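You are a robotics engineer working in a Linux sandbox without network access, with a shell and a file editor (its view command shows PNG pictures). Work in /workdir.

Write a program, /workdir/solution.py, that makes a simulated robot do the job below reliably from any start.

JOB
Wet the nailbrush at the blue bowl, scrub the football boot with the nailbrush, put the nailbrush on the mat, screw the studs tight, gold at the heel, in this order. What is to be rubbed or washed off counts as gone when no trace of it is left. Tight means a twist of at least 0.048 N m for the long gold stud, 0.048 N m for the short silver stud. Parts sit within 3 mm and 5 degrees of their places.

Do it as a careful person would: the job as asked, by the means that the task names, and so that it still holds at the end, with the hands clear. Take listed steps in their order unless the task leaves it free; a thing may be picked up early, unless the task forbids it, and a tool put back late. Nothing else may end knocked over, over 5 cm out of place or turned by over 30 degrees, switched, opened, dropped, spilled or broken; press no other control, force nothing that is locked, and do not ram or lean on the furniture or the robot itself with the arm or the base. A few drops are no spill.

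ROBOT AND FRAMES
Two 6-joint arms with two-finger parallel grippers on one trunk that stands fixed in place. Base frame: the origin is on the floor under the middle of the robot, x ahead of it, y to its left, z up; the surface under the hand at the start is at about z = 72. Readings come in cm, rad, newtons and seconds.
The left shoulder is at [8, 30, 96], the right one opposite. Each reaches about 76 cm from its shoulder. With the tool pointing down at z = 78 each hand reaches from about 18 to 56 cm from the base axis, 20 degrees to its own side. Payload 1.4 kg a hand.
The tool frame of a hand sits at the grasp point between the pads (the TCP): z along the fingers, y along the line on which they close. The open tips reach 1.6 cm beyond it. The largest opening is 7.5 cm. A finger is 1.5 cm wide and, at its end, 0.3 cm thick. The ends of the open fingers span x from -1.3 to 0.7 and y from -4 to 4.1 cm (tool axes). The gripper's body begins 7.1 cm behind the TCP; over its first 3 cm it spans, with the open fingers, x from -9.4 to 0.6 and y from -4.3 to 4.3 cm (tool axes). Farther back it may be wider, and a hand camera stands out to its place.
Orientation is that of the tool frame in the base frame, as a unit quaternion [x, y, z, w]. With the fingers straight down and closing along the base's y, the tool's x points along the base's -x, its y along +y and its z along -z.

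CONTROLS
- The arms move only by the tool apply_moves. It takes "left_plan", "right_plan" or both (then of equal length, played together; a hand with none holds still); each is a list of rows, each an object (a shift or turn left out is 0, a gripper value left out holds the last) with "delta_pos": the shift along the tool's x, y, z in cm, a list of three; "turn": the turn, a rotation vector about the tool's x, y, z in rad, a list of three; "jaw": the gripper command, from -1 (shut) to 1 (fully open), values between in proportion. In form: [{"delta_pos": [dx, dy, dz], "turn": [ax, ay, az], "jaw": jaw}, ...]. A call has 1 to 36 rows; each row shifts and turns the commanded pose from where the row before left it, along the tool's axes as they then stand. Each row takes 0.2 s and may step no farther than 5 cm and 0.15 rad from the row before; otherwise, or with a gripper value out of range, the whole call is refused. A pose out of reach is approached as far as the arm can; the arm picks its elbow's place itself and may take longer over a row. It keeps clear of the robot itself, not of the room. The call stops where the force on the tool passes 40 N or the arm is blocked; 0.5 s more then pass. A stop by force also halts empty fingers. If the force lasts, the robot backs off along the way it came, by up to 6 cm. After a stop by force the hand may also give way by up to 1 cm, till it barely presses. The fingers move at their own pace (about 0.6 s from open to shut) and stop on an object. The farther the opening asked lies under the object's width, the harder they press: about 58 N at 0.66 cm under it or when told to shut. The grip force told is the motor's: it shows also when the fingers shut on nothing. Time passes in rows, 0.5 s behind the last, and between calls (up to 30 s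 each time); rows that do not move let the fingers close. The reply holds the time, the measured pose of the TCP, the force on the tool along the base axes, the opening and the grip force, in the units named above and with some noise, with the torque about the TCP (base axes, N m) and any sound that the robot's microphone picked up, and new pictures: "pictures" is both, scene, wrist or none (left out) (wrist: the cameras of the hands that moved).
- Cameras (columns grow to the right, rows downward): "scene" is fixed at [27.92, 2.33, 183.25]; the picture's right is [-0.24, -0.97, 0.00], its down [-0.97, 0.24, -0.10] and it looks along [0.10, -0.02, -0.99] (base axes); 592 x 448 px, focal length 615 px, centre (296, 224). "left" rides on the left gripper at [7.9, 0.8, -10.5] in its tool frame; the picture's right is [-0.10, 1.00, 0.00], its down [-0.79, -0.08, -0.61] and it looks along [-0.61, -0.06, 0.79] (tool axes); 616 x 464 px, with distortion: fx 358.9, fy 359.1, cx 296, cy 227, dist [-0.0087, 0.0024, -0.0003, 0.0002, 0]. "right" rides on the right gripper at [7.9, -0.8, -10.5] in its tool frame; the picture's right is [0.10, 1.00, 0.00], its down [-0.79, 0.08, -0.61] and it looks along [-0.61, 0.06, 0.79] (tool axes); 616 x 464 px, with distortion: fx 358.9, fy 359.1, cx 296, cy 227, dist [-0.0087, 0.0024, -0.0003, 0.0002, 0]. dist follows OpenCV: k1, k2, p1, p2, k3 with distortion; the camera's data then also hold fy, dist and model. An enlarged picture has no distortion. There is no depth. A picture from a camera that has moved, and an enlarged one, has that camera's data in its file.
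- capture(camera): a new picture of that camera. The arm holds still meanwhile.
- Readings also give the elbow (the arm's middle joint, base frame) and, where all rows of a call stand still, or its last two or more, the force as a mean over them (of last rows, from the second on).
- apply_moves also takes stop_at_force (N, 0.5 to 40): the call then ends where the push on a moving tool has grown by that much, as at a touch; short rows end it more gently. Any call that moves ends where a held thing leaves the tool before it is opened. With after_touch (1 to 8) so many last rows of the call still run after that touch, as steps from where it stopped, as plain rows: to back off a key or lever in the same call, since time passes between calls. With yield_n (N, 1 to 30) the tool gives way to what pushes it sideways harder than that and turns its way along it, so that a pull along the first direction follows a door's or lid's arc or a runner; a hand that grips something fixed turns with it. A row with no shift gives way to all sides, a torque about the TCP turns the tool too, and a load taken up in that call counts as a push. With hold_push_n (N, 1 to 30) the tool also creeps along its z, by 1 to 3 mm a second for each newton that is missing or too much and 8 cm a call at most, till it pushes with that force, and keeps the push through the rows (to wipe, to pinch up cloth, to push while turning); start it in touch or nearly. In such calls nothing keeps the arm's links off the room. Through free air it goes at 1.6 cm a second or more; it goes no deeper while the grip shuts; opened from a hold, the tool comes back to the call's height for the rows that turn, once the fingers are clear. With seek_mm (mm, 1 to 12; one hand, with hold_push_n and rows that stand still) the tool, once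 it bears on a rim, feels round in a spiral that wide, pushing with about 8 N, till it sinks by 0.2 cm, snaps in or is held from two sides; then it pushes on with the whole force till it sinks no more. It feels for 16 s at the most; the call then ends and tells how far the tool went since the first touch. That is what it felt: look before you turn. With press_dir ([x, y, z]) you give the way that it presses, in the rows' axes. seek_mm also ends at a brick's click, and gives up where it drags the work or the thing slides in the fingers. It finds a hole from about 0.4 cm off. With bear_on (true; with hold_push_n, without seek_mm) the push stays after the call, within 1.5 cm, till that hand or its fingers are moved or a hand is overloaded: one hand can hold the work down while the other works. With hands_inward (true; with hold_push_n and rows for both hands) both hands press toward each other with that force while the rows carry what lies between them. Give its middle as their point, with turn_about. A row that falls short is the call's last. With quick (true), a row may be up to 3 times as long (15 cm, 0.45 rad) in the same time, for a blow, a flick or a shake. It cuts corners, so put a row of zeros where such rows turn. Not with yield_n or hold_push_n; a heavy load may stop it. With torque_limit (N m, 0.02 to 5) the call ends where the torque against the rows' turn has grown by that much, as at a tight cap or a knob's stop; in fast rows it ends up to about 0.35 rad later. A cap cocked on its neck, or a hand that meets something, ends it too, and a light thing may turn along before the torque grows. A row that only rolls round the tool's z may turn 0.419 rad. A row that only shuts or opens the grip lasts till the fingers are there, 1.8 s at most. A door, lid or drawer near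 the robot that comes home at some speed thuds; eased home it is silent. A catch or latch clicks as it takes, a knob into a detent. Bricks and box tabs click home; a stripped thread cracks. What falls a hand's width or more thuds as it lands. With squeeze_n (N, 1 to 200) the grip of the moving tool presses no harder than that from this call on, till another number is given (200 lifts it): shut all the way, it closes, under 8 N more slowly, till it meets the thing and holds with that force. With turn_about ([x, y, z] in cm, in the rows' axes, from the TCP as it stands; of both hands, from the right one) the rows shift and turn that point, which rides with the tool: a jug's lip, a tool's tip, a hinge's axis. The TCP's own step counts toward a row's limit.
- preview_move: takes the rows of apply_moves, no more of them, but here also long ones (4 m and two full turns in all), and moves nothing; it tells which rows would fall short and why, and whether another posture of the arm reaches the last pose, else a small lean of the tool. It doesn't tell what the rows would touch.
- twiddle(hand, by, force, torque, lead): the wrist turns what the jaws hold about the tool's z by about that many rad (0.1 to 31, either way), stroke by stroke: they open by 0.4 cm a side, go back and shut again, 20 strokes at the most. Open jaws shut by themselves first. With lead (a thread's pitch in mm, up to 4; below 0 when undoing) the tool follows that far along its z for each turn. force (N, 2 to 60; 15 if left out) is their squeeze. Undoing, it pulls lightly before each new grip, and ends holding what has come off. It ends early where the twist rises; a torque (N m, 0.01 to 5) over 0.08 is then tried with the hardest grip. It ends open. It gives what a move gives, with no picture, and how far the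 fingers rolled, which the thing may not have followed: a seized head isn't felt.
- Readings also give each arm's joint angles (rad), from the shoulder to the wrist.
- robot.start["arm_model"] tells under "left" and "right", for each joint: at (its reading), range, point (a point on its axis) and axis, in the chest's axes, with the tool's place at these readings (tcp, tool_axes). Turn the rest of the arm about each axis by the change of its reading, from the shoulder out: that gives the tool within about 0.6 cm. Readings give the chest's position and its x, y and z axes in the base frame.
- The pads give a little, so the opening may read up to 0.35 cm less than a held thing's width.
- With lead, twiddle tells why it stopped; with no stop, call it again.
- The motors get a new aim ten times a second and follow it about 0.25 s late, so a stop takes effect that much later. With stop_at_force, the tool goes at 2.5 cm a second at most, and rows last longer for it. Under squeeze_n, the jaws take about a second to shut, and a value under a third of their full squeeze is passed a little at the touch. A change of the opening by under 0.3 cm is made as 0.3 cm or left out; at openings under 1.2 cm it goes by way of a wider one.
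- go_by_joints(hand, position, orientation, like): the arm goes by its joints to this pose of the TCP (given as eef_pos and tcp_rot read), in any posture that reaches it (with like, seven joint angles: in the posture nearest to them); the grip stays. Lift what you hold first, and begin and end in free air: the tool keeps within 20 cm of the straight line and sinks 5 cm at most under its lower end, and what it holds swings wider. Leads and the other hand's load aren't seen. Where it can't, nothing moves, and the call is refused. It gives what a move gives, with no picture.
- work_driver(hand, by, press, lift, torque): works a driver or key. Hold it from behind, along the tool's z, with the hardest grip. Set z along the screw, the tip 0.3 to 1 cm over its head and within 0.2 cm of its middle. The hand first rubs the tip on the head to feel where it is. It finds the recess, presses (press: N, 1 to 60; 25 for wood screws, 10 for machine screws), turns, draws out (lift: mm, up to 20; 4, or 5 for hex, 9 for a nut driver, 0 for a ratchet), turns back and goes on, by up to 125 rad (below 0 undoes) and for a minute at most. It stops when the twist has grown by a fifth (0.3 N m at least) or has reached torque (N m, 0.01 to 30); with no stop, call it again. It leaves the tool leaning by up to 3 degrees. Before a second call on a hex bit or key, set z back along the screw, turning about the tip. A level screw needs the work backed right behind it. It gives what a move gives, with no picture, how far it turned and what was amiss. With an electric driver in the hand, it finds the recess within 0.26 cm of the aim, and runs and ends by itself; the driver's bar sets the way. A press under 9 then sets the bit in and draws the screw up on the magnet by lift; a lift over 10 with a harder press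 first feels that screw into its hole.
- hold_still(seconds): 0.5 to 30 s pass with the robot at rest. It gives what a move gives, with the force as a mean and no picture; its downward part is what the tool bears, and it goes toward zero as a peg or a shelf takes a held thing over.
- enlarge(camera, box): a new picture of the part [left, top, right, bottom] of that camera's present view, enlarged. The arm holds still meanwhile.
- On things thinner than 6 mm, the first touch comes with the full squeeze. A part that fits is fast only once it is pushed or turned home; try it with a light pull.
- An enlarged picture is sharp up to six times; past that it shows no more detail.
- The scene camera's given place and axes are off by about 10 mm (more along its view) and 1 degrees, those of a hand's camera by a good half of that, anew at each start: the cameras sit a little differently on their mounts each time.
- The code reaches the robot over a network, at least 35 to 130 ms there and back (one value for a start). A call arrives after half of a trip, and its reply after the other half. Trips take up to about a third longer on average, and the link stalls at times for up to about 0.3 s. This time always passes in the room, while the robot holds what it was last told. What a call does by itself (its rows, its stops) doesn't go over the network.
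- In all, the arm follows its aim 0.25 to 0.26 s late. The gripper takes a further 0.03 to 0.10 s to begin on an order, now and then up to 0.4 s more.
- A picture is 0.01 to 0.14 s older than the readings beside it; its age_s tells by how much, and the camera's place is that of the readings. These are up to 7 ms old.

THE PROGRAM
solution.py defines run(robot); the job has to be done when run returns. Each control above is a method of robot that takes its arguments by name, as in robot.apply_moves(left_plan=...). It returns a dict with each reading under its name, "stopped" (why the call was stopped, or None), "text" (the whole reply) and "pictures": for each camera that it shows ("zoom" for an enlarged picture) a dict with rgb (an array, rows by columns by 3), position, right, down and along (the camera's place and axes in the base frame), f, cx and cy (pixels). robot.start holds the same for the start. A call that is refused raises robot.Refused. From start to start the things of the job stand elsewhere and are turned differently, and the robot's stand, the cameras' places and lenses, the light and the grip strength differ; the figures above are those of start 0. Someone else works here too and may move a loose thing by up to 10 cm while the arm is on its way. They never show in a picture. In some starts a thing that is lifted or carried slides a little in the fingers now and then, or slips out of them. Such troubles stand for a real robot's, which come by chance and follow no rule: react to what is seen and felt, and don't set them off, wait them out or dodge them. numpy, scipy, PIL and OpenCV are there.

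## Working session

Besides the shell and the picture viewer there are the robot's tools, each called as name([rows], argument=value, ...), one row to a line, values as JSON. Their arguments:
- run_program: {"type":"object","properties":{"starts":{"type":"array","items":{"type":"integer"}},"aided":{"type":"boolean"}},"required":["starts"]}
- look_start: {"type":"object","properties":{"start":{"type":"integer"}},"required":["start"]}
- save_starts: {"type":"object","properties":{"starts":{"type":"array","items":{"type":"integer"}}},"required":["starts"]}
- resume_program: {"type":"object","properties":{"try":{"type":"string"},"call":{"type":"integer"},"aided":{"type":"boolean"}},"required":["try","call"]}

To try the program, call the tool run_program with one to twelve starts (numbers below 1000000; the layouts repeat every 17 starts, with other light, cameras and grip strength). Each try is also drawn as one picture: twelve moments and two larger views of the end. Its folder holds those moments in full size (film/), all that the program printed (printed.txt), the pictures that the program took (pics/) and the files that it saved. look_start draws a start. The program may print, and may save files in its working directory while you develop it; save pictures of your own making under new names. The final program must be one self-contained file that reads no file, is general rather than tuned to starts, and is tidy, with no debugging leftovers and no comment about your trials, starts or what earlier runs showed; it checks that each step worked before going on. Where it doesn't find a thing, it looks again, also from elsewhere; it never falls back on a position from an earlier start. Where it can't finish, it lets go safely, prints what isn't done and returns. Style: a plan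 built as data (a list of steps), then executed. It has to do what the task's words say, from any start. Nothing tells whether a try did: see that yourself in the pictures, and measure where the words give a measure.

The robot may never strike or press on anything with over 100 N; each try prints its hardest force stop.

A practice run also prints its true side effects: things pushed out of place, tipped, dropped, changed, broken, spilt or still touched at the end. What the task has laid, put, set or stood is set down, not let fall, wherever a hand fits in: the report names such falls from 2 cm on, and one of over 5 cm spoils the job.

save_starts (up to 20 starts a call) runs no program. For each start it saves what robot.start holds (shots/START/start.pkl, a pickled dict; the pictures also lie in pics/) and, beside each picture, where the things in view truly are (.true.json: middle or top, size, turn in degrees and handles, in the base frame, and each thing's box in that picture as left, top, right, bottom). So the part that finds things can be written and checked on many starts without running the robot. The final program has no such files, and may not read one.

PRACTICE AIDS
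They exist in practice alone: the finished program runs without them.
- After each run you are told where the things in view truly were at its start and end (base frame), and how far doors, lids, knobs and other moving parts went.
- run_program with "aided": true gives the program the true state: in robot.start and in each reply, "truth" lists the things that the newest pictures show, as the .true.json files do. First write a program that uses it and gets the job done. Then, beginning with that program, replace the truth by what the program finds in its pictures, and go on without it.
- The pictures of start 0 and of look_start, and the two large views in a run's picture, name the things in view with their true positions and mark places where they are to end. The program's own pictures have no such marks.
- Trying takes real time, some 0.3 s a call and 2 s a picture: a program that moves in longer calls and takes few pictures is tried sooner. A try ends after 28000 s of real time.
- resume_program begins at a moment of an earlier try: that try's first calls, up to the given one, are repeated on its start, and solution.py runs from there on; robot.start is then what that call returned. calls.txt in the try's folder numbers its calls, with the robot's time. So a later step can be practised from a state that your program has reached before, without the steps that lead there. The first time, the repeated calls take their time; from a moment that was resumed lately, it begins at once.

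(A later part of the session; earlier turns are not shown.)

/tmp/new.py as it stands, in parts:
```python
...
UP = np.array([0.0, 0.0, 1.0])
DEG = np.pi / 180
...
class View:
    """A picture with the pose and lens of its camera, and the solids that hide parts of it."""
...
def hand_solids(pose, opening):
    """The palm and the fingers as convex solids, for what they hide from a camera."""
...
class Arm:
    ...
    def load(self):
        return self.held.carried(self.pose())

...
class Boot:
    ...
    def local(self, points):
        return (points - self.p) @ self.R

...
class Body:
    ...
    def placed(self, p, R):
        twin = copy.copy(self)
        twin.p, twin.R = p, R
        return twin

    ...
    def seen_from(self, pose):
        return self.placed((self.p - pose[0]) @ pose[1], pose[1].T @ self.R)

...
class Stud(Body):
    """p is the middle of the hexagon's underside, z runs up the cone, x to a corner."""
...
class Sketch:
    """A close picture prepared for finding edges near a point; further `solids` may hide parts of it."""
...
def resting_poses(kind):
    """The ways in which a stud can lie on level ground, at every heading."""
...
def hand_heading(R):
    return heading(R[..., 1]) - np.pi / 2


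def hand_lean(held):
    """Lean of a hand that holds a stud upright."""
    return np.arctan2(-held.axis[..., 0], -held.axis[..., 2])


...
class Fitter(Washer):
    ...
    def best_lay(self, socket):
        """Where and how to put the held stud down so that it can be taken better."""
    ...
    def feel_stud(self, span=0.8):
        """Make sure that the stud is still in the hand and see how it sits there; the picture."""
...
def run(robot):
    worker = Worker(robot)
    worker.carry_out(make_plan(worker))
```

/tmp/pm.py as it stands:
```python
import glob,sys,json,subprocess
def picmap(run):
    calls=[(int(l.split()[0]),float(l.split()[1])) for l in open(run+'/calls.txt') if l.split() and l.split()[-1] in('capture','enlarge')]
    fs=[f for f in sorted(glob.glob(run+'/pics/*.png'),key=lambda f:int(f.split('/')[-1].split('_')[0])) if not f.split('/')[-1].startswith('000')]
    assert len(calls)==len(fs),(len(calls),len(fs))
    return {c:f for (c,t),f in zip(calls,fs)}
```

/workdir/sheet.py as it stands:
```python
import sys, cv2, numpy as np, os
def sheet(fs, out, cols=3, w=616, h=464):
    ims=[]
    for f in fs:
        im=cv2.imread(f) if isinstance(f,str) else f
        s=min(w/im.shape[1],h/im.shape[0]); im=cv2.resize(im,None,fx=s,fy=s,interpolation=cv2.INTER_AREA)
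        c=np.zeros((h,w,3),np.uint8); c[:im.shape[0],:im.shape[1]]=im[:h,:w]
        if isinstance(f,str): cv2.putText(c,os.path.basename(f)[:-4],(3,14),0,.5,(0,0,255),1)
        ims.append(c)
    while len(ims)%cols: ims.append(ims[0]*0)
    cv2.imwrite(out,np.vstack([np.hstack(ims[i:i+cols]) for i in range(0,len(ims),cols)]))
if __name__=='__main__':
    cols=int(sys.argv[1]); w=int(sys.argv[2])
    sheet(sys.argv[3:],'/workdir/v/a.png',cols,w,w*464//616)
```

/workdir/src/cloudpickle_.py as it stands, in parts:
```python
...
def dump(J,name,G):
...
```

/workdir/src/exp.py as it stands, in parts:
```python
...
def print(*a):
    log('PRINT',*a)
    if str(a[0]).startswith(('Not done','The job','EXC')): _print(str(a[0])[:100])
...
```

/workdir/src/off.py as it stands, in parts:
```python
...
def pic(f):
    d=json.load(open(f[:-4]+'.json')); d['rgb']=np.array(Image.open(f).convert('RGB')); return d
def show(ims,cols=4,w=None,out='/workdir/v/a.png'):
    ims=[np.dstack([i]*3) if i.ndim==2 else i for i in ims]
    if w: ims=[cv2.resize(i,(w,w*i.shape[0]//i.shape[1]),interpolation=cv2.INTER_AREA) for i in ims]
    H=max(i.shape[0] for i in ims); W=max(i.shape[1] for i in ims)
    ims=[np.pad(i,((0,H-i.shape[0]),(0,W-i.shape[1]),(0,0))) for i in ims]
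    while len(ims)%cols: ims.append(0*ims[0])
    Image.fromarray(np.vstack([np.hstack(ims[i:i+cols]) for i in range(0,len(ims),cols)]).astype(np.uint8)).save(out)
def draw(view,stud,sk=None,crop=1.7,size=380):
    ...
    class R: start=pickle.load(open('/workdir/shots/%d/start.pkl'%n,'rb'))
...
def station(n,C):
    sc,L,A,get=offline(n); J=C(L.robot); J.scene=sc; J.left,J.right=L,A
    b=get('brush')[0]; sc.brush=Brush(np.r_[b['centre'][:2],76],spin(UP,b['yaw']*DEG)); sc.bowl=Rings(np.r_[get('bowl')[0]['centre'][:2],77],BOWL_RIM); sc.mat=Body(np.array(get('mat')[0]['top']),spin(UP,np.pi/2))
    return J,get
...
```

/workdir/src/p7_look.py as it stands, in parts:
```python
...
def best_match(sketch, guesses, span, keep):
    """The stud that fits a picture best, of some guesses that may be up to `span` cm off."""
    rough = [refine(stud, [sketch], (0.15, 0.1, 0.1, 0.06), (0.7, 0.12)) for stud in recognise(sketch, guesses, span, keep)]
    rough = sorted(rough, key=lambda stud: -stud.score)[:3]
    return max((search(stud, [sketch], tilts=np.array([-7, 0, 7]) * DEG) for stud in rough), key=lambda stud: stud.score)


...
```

```bash
cd /workdir; uniq -c runs/040_start182/printed.txt | cut -c1-200; tail -130 runs/040_start182/calls.txt | awk '{printf "%s %s %s; ", $1,$2,$4} END {print ""}'
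```

```text
      6 screw a silver stud tight in the near middle socket: there is no place to put the stud down
      6 screw a gold stud tight in the far heel socket: there is no place to put the stud down
      6 screw a gold stud tight in the near heel socket: there is no place to put the stud down
      6 screw a silver stud tight in the far toe socket: there is no place to put the stud down
      6 screw a silver stud tight in the near toe socket: there is no place to put the stud down
      6 screw a silver stud tight in the far middle socket: there is no place to put the stud down
      6 screw a silver stud tight in the near middle socket: there is no place to put the stud down
      6 screw a gold stud tight in the far heel socket: there is no place to put the stud down
      6 screw a gold stud tight in the near heel socket: there is no place to put the stud down
      2 put the stud down: there is no place to put the stud down
      1 Not done: screw a silver stud tight in the near middle socket; screw a gold stud tight in the far heel socket; screw a gold stud tight in the near heel socket
639 1273.9 apply_moves; 640 1276.5 apply_moves; 641 1282.1 apply_moves; 642 1283.2 apply_moves; 643 1287.4 apply_moves; 644 1287.5 enlarge; 645 1289.0 apply_moves; 646 1292.0 apply_moves; 647 1295.7 apply_moves; 648 1296.7 apply_moves; 649 1300.9 apply_moves; 650 1301.7 apply_moves; 651 1304.3 apply_moves; 652 1309.6 apply_moves; 653 1310.6 apply_moves; 654 1314.8 apply_moves; 655 1314.9 enlarge; 656 1316.1 apply_moves; 657 1318.7 apply_moves; 658 1324.3 apply_moves; 659 1325.4 apply_moves; 660 1329.6 apply_moves; 661 1330.4 apply_moves; 662 1333.1 apply_moves; 663 1337.1 apply_moves; 664 1338.1 apply_moves; 665 1342.3 apply_moves; 666 1342.4 enlarge; 667 1343.5 apply_moves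; 668 1346.2 apply_moves; 669 1352.6 apply_moves; 670 1353.6 apply_moves; 671 1357.8 apply_moves; 672 1358.7 apply_moves; 673 1361.4 apply_moves; 674 1367.0 apply_moves; 675 1368.0 apply_moves; 676 1372.3 apply_moves; 677 1372.4 enlarge; 678 1373.5 apply_moves; 679 1376.1 apply_moves; 680 1381.0 apply_moves; 681 1382.0 apply_moves; 682 1383.4 apply_moves; 683 1384.2 go_by_joints; 684 1387.3 apply_moves; 685 1388.1 go_by_joints; 686 1388.2 enlarge; 687 1389.7 apply_moves; 688 1391.4 apply_moves; 689 1392.6 apply_moves; 690 1392.7 enlarge; 691 1394.0 apply_moves; 692 1396.6 apply_moves; 693 1399.6 apply_moves; 694 1400.7 apply_moves; 695 1402.5 apply_moves; 696 1403.8 apply_moves; 697 1407.1 apply_moves; 698 1408.0 go_by_joints; 699 1408.8 apply_moves; 700 1408.9 enlarge; 701 1410.8 apply_moves; 702 1411.8 apply_moves; 703 1413.2 apply_moves; 704 1414.3 apply_moves; 705 1415.3 apply_moves; 706 1416.4 apply_moves; 707 1417.2 apply_moves; 708 1417.3 enlarge; 709 1418.6 apply_moves; 710 1419.6 apply_moves; 711 1420.4 apply_moves; 712 1420.5 enlarge; 713 1421.9 apply_moves; 714 1422.9 apply_moves; 715 1423.7 apply_moves; 716 1423.8 enlarge; 717 1427.5 apply_moves; 718 1428.8 apply_moves; 719 1430.4 apply_moves; 720 1430.5 enlarge; 721 1431.4 enlarge; 722 1432.0 enlarge; 723 1433.0 enlarge; 724 1433.6 enlarge; 725 1434.5 enlarge; 726 1435.1 enlarge; 727 1436.0 enlarge; 728 1436.6 enlarge; 729 1437.2 enlarge; 730 1438.1 enlarge; 731 1438.7 enlarge; 732 1439.2 enlarge; 733 1439.8 enlarge; 734 1440.4 enlarge; 735 1440.9 enlarge; 736 1441.5 enlarge; 737 1442.0 enlarge; 738 1445.2 enlarge; 739 1445.8 enlarge; 740 1446.4 enlarge; 741 1447.0 enlarge; 742 1447.6 enlarge; 743 1448.2 enlarge; 744 1448.8 enlarge; 745 1449.4 enlarge; 746 1450.0 enlarge; 747 1450.6 enlarge; 748 1451.2 enlarge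; 749 1451.8 enlarge; 750 1452.4 enlarge; 751 1453.0 enlarge; 752 1453.5 enlarge; 753 1454.1 enlarge; 754 1454.7 enlarge; 755 1455.2 enlarge; 756 1458.8 apply_moves; 757 1460.4 apply_moves; 758 1461.8 apply_moves; 759 1462.7 go_by_joints; 760 1466.7 apply_moves; 761 1470.8 apply_moves; 762 1471.0 capture; 763 1472.2 apply_moves; 764 1474.0 apply_moves; 765 1474.1 capture; 766 1479.3 apply_moves; 767 1479.4 capture; 768 1486.3 apply_moves; 
```

View /workdir/runs/040_start182/film.png

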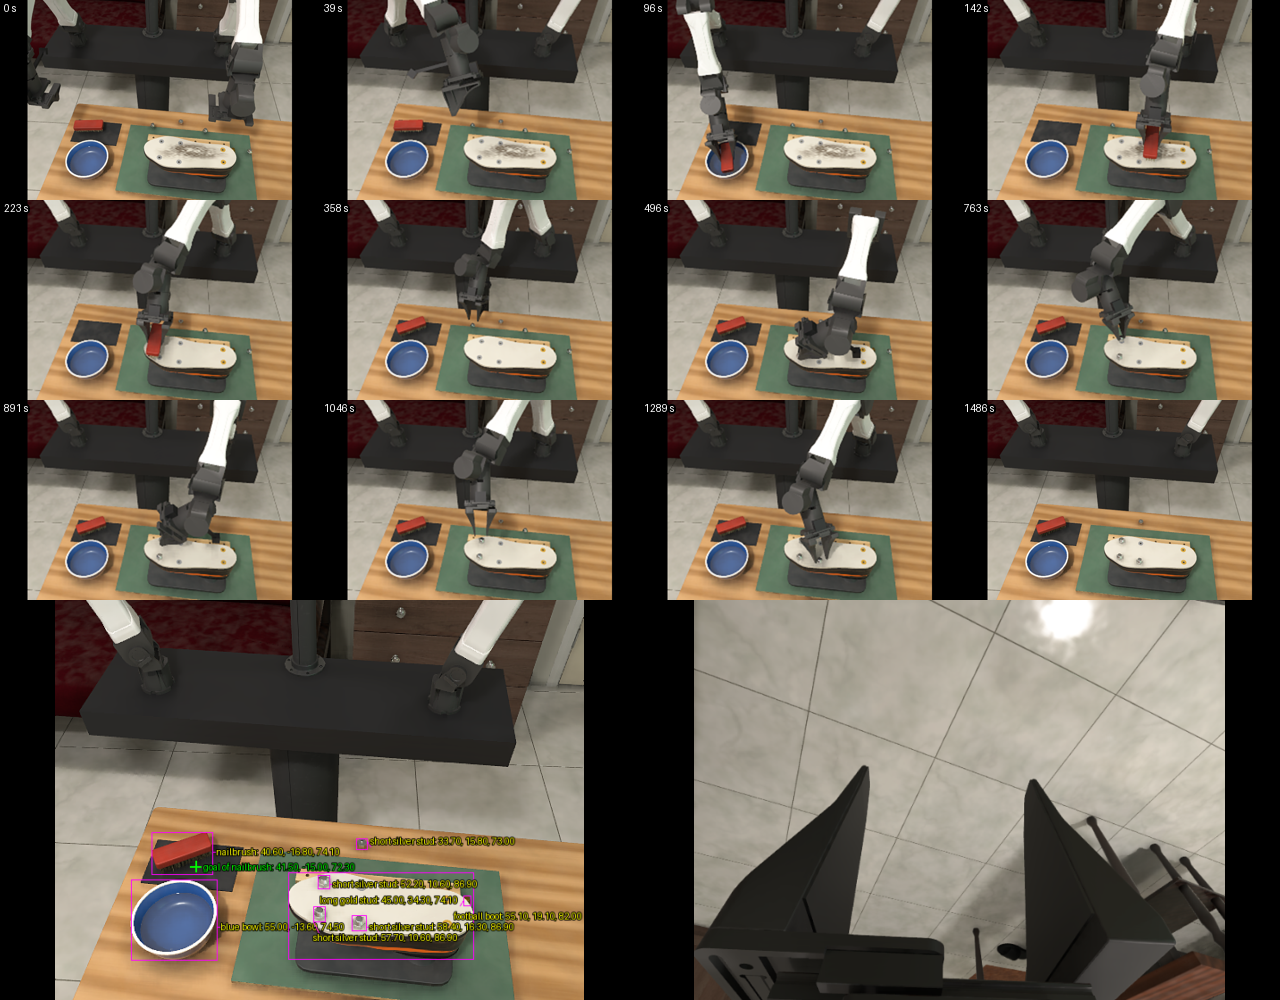

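```bash
cd /workdir; python3 - <<'EOF'
exec(open('/tmp/pm.py').read())
m=picmap('runs/040_start182')
fs=[m[c] for c in (700,708,716,720,721,755)]
print(fs)
subprocess.run(['python3','sheet.py','3','420']+fs)
EOF
sed -n 200,345p src/p7_look.py
```

```text
['runs/040_start182/pics/758_zoom.png', 'runs/040_start182/pics/766_zoom.png', 'runs/040_start182/pics/774_zoom.png', 'runs/040_start182/pics/779_zoom.png', 'runs/040_start182/pics/780_zoom.png', 'runs/040_start182/pics/814_zoom.png']
        seen = fit_brush(guess, [silhouette], np.r_[np.where(upright, 0.1, 0.4), np.where(upright, 0.1, 0.008)])
        if seen.score > min(0.6, 0.65 * guess.score or 1):
            self.scene.brush = seen
        return self.scene.brush is seen


# ---------------------------------------------------------------- finding the studs

KINDS = ("gold", "gold", "silver", "silver", "silver", "silver")      # by socket
NEAR_AREA, WIDE_AREA = ((-25, -22), (1, 24)), ((-26, -42), (14, 27))
SOLE_AREA = (-5, -13), (5, 13)
DOUBTFUL, SEEN, SURE = 0.21, 0.26, 0.34   # scores of a stud's outline


def blobs(view, boot, area, height, grain=0.15):
    """Places on a level sheet that differ in colour from all that lies round them, each with its contrast."""
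    x, y = (np.arange(low - 2.5, high + 2.5, grain) for low, high in zip(*area))
    points = boot.world(np.stack(np.meshgrid(x, y, [height], indexing="ij"), -1)[:, :, 0])
    known = view.shows(points.reshape(-1, 3)).reshape(points.shape[:2]) & (np.linalg.norm(points - view.p, axis=2) < 45)
    red, green, blue = np.moveaxis(np.log(view.colours(points, grain) + 10), -1, 0)
    look = cv2.GaussianBlur(np.dstack([red - green, 0.6 * (blue - green), 0.12 * green]), (0, 0), 0.7)
    look[~ndimage.binary_erosion(known, iterations=2)] = np.nan
    shifts = np.round(ring(0, 1.75 / grain, 16)[:, :2]).astype(int)
    gaps = np.sort([np.linalg.norm(look - np.roll(look, shift, (0, 1)), axis=2) for shift in shifts], axis=0)
    odd = ndimage.gaussian_filter(ndimage.median_filter(np.where(np.isfinite(gaps[8]), gaps[0], 0), 7), 2)
    peaks = (odd == ndimage.maximum_filter(odd, int(3 / grain))) & (odd > 0.055)
    return list(zip(odd[peaks], points[peaks]))


def kind_at(view, place):
    patch = np.stack(np.meshgrid(*[np.linspace(-0.45, 0.45, 12)] * 2), -1) @ view.R[:, :2].T
    _, green, blue = view.colours(place + patch, 0.05).T + 5
    return "gold" if np.median(blue / green) < 0.55 else "silver"


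def best_match(sketch, guesses, span, keep):
    """The stud that fits a picture best, of some guesses that may be up to `span` cm off."""
    rough = [refine(stud, [sketch], (0.15, 0.1, 0.1, 0.06), (0.7, 0.12)) for stud in recognise(sketch, guesses, span, keep)]
    rough = sorted(rough, key=lambda stud: -stud.score)[:3]
    return max((search(stud, [sketch], tilts=np.array([-7, 0, 7]) * DEG) for stud in rough), key=lambda stud: stud.score)


def turned(stud, angle):
    return stud.placed(stud.p, stud.R @ spin(UP, angle))


def named_like(stud, model):
    """The same stud with its corners numbered as in a model."""
    return turned(stud, np.round(heading(model.R[:, 0] @ stud.R) / (60 * DEG)) * 60 * DEG)


def stands_at(stud, seat):
    return stud.tilt < 8 * DEG and np.linalg.norm((stud.p - seat)[:2]) < 0.5 and abs(stud.p[2] - seat[2]) < 1.0


class Surveyor(Station):
    """Finds the studs with the left hand's camera."""

    def __init__(self, robot):
        super().__init__(robot)
        self.screwed, self.seats = {}, {}

    def close_up(self, place, width, skip=None):
        view = self.left.zoom(place, width)
        view.solids += self.scene.solids(skip)
        return Sketch(view, place)

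    def examine(self, place, known=None, span=1.0):
        """The stud near a place in a new close picture, however it lies."""
        sketch = self.close_up(place, 5 + 2 * span, known)
        kind = known.kind if known else kind_at(sketch.view, place)
        guesses = [stud.placed(stud.p - stud.middle + place, stud.R) for stud in resting_poses(kind)]
        found = best_match(sketch, guesses, span, 12)
        same = best_match(sketch, [known], span, 1) if known else found
        end_on = abs(unit(same.p - sketch.view.p) @ same.axis) > 0.85
        return same if same.score > found.score - (0.1 if end_on else 0.02) and same.score > SEEN else found

    def watch(self, stud, span=0.5, turns=(0,)):
        """A stud that lies about as believed, in a new close picture; and that picture."""
        sketch = self.close_up(stud.middle, 4.5 + span, stud)
        guesses = [turned(stud, angle * DEG) for angle in turns]
        seen = max(best_match(sketch, guesses, span, 3), search(stud, [sketch], (-0.1, 0, 0.1)), key=lambda s: s.score)
        ray = unit(seen.middle - sketch.view.p)
        farther = (seen.middle - stud.middle) @ ray
        if seen.score < 1.3 * stud.sureness and abs(farther) < 1.2:
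            seen.p = seen.p - farther * ray / (1 + (seen.score / stud.sureness) ** 12)
            seen = search(seen, [sketch], (-0.05, 0, 0.05), fixed=ray)
        seen.sureness = max(seen.score, 0.98 * stud.sureness)
        return named_like(seen, stud), sketch

    def rest(self, stud):
        """Put a seen stud down on what lies under it."""
        boot, bottom = self.scene.boot, stud.hull()[:, 2].min()
        floors = self.scene.ground(ring(stud.middle, 0.6))
        if stud.tilt < 10 * DEG and np.linalg.norm((boot.holes - stud.p)[:, :2], axis=1).min() < 0.6:
            floors = np.array([0, -PIN]) + boot.holes[0, 2]
        stud.p = stud.p + (floors[abs(floors - bottom).argmin()] - bottom) * UP
        return stud

    def survey(self):
        """Find all studs that are not screwed in, first where they belong and then all over the table."""
        arm, scene, boot, used = self.left, self.scene, self.scene.boot, []
        scene.studs, scene.searched = list(self.screwed.values()), False
        self.park(self.right)
        arm.set_opening(FULL_OPENING)
        for (left, near), (right, far) in (NEAR_AREA, SOLE_AREA, NEAR_AREA, WIDE_AREA):
            points = boot.world(list(itertools.product(np.arange(left, right, 3), np.arange(near, far, 3), [0])))
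            points[:, 2] = 1 + scene.ground(points - (right - left > 12) * 5 * UP)
            for _ in range(5):
                if len(points) and len(scene.studs) < len(KINDS):
                    points = points[~self.visit(arm, points, (24, 30), used, 0.75)]
                    self.note_studs(arm.look())
        scene.searched = True

    def note_studs(self, view):
        """Add the new studs that a picture shows; doubtful ones only if they show from another side as well."""
        scene, doubtful = self.scene, []
        view.solids += scene.solids() + ([scene.brush.solid(0.7)] if scene.brush else [])
        found = blobs(view, scene.boot, WIDE_AREA, BOARD + 0.9) + blobs(view, scene.boot, SOLE_AREA, 0.9)
        for _, place in sorted(found, key=lambda blob: -blob[0])[:8]:
            ray = unit(place - view.p)
            if all(np.linalg.norm(np.cross(known.middle - view.p, ray)) > 1.4 for known in scene.studs + doubtful):
                stud = self.examine(place)
                height = stud.p[2]
                grounded = abs(self.rest(stud).p[2] - height) < 1.2
                if grounded and stud.score > SURE:
                    self.add_stud(stud)
                elif grounded and stud.score > DOUBTFUL:
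                    doubtful.append(stud)
        for stud in sorted(doubtful, key=lambda stud: -stud.score):
            if self.missing(stud.kind):
                self.visit(self.left, ring(stud.middle, 2.5), (16, 21, 28, 36), [view.p], 0.5, scene.solids())
                seen = self.examine(stud.middle, stud)
                if seen.score > SEEN and np.linalg.norm(seen.middle - stud.middle) < 1.3:
                    self.add_stud(self.rest(max(seen, stud, key=lambda stud: stud.score)))

    def missing(self, kind):
        return sum(stud.kind == kind for stud in self.scene.studs) < KINDS.count(kind)

    def add_stud(self, stud):
        """Note a stud, and count it as started if it stands in a socket of its kind."""
        if self.missing(stud.kind):
            self.scene.studs.append(stud)
            for socket, seat in self.seats.items():
                if KINDS[socket] == stud.kind and stands_at(stud, seat):
                    self.screwed.setdefault(socket, stud)
```

View /workdir/v/a.png

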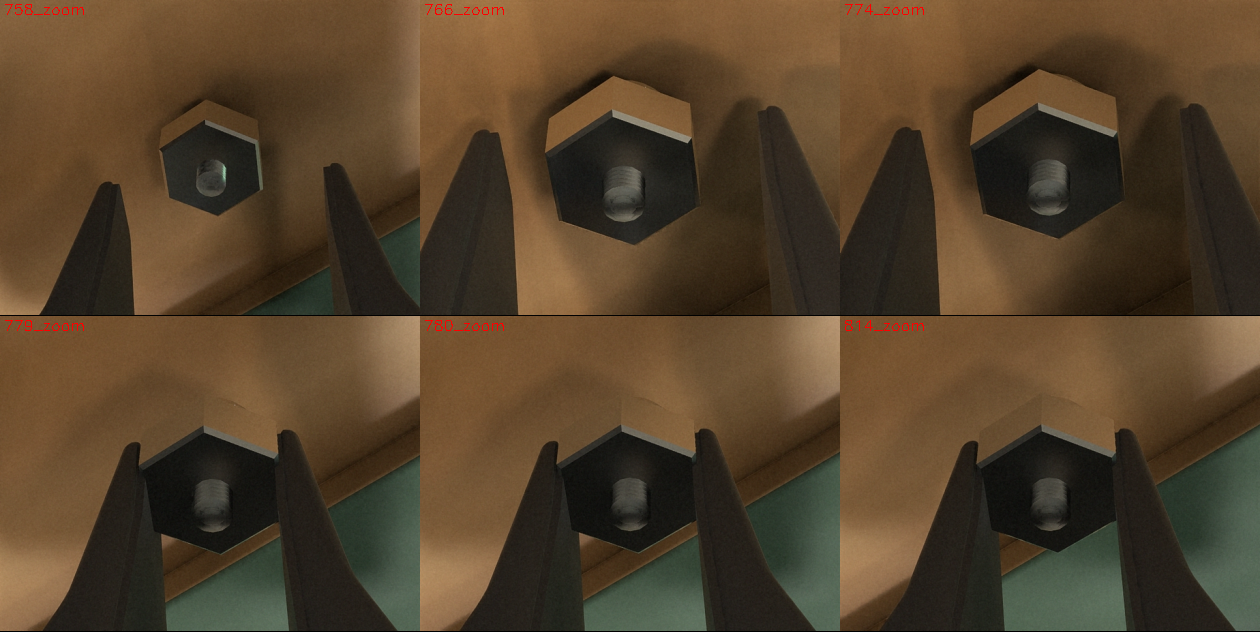

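```bash
cd /tmp; ls -d /workdir/runs/*_start{12,29,46,63,80,97,114,131,148,165} 2>/dev/null; cat > /tmp/a182.py <<'EOF'
exec(open('/workdir/src/off.py').read())
import builtins; print=builtins.print
np.set_printoptions(precision=2,suppress=True,linewidth=160)
J,get=station(12,Worker); L=J.left; sc=J.scene
def held_in(f):
    v=View(pic(f)); R=v.R@L.mount[1].T; p=v.p-R@L.mount[0]
    v=View(pic(f),solids=hand_solids((p,R),1.6)); place=p+R@np.array([0.1,0,1.35])
    sk=Sketch(v,place)
    g=[s.placed(s.p-s.middle+place,s.R) for s in resting_poses('silver')]
    s=best_match(sk,g,1.0,12); h=s.seen_from((p,R))
    print(f[-12:],'score %.2f'%s.score,'tool',p,'lean %.0f yaw %.0f'%(np.arccos(-R[2,2])/DEG,hand_heading(R)/DEG),'mid',h.middle,'axis',h.axis,'tilt',s.tilt/DEG,'hand_lean %.0f'%(hand_lean(h)/DEG))
    return h,(p,R)
for k in (779,780,814): h,pose=held_in('/workdir/runs/040_start182/pics/%d_zoom.png'%k)
pickle.dump((h.p,h.R,pose),open('/tmp/h182.pkl','wb'))
EOF
python3 /tmp/a182.py
```

```text
/workdir/runs/021_start12
/workdir/runs/022_start46
/workdir/runs/024_start63
/workdir/runs/027_start63
/workdir/runs/028_start114
/workdir/runs/029_start131
/workdir/runs/030_start12
/workdir/runs/037_start165
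779_zoom.png score 0.22 tool [34.29 15.29 76.93] lean 5 yaw -32 mid [-0.94 -0.47  1.11] axis [-0.3   0.28 -0.91] tilt 26.605113983645683 hand_lean 18
780_zoom.png score 0.23 tool [34.29 15.29 76.95] lean 5 yaw -32 mid [-1.26 -0.5   1.4 ] axis [-0.12  0.28 -0.95] tilt 18.19147800150175 hand_lean 7
814_zoom.png score 0.23 tool [34.53 15.16 77.16] lean 4 yaw -32 mid [-0.7   0.03  0.67] axis [ 0.33 -0.53 -0.78] tilt 38.19309981647834 hand_lean -23
```

```bash
cd /tmp; cat > /tmp/b182.py <<'EOF'
exec(open('/workdir/src/off.py').read())
import builtins; print=builtins.print
np.set_printoptions(precision=2,suppress=True,linewidth=160)
J,get=station(12,Worker); L=J.left; sc=J.scene
def sketch(k,op,mid):
    f='/workdir/runs/040_start182/pics/%d_zoom.png'%k
    v=View(pic(f)); R=v.R@L.mount[1].T; p=v.p-R@L.mount[0]
    v=View(pic(f),solids=hand_solids((p,R),op)); return Sketch(v,p+R@mid),(p,R)
def say(t,s,pose):
    h=s.seen_from(pose); print(t,'score %.2f'%s.score,'mid',h.middle,'axis',h.axis,'tilt %.0f'%(s.tilt/DEG),'hand_lean %.0f'%(hand_lean(h)/DEG)); return h
mid=np.array([0.1,0,1.35]); sk,pose=sketch(774,3.1,mid); place=pose[0]+pose[1]@mid
s=best_match(sk,[g.placed(g.p-g.middle+place,g.R) for g in resting_poses('silver')],1.0,12); held=say('774',s,pose); ims=[draw(sk.view,s)]
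held0=held
for k in (779,780,781,782,783):
    sk,pose=sketch(k,1.6,held.middle)
    J.close_up=lambda *a,sk=sk,**kw:sk
    L.pose=lambda pose=pose:pose; L.opening=1.6; L.held=held
    J.feel_stud(); held=L.held; say(k,L.load(),pose); ims.append(draw(sk.view,L.load()))
show(ims,3)
sc.searched=True
sc.studs=[Stud('silver',sc.boot.sockets[i]+0.07*UP,np.eye(3)) for i in (4,5,2)]+[Stud('gold',np.array(t['centre'])-0.4*UP,np.eye(3)) for t in get('gold')]
for h in (held0,held):
    L.held=h
    try: s=J.best_lay(3); print('lay',sc.boot.local(s.middle),s.tilt/DEG)
    except Trouble as e: print(e)
EOF
python3 /tmp/b182.py
```

```text
774 score 0.26 mid [-0.92 -0.48  1.08] axis [-0.58  0.38 -0.72] tilt 47 hand_lean 39
779 score 0.26 mid [-1.67 -0.62  0.98] axis [-0.93  0.36 -0.04] tilt 91 hand_lean 88
780 score 0.32 mid [-2.01 -0.48  1.29] axis [-0.95 -0.04  0.32] tilt 113 hand_lean 109
781 score 0.33 mid [-2.25 -0.58  1.77] axis [-0.42  0.41  0.81] tilt 146 hand_lean 153
782 score 0.35 mid [-1.65 -0.42  1.6 ] axis [-0.06 -0.01  1.  ] tilt 178 hand_lean 177
783 score 0.36 mid [-1.61 -0.41  1.55] axis [-0.05 -0.02  1.  ] tilt 179 hand_lean 177
lay [-16.   -18.   -12.57] 46.929619264192795
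there is no place to put the stud down
```

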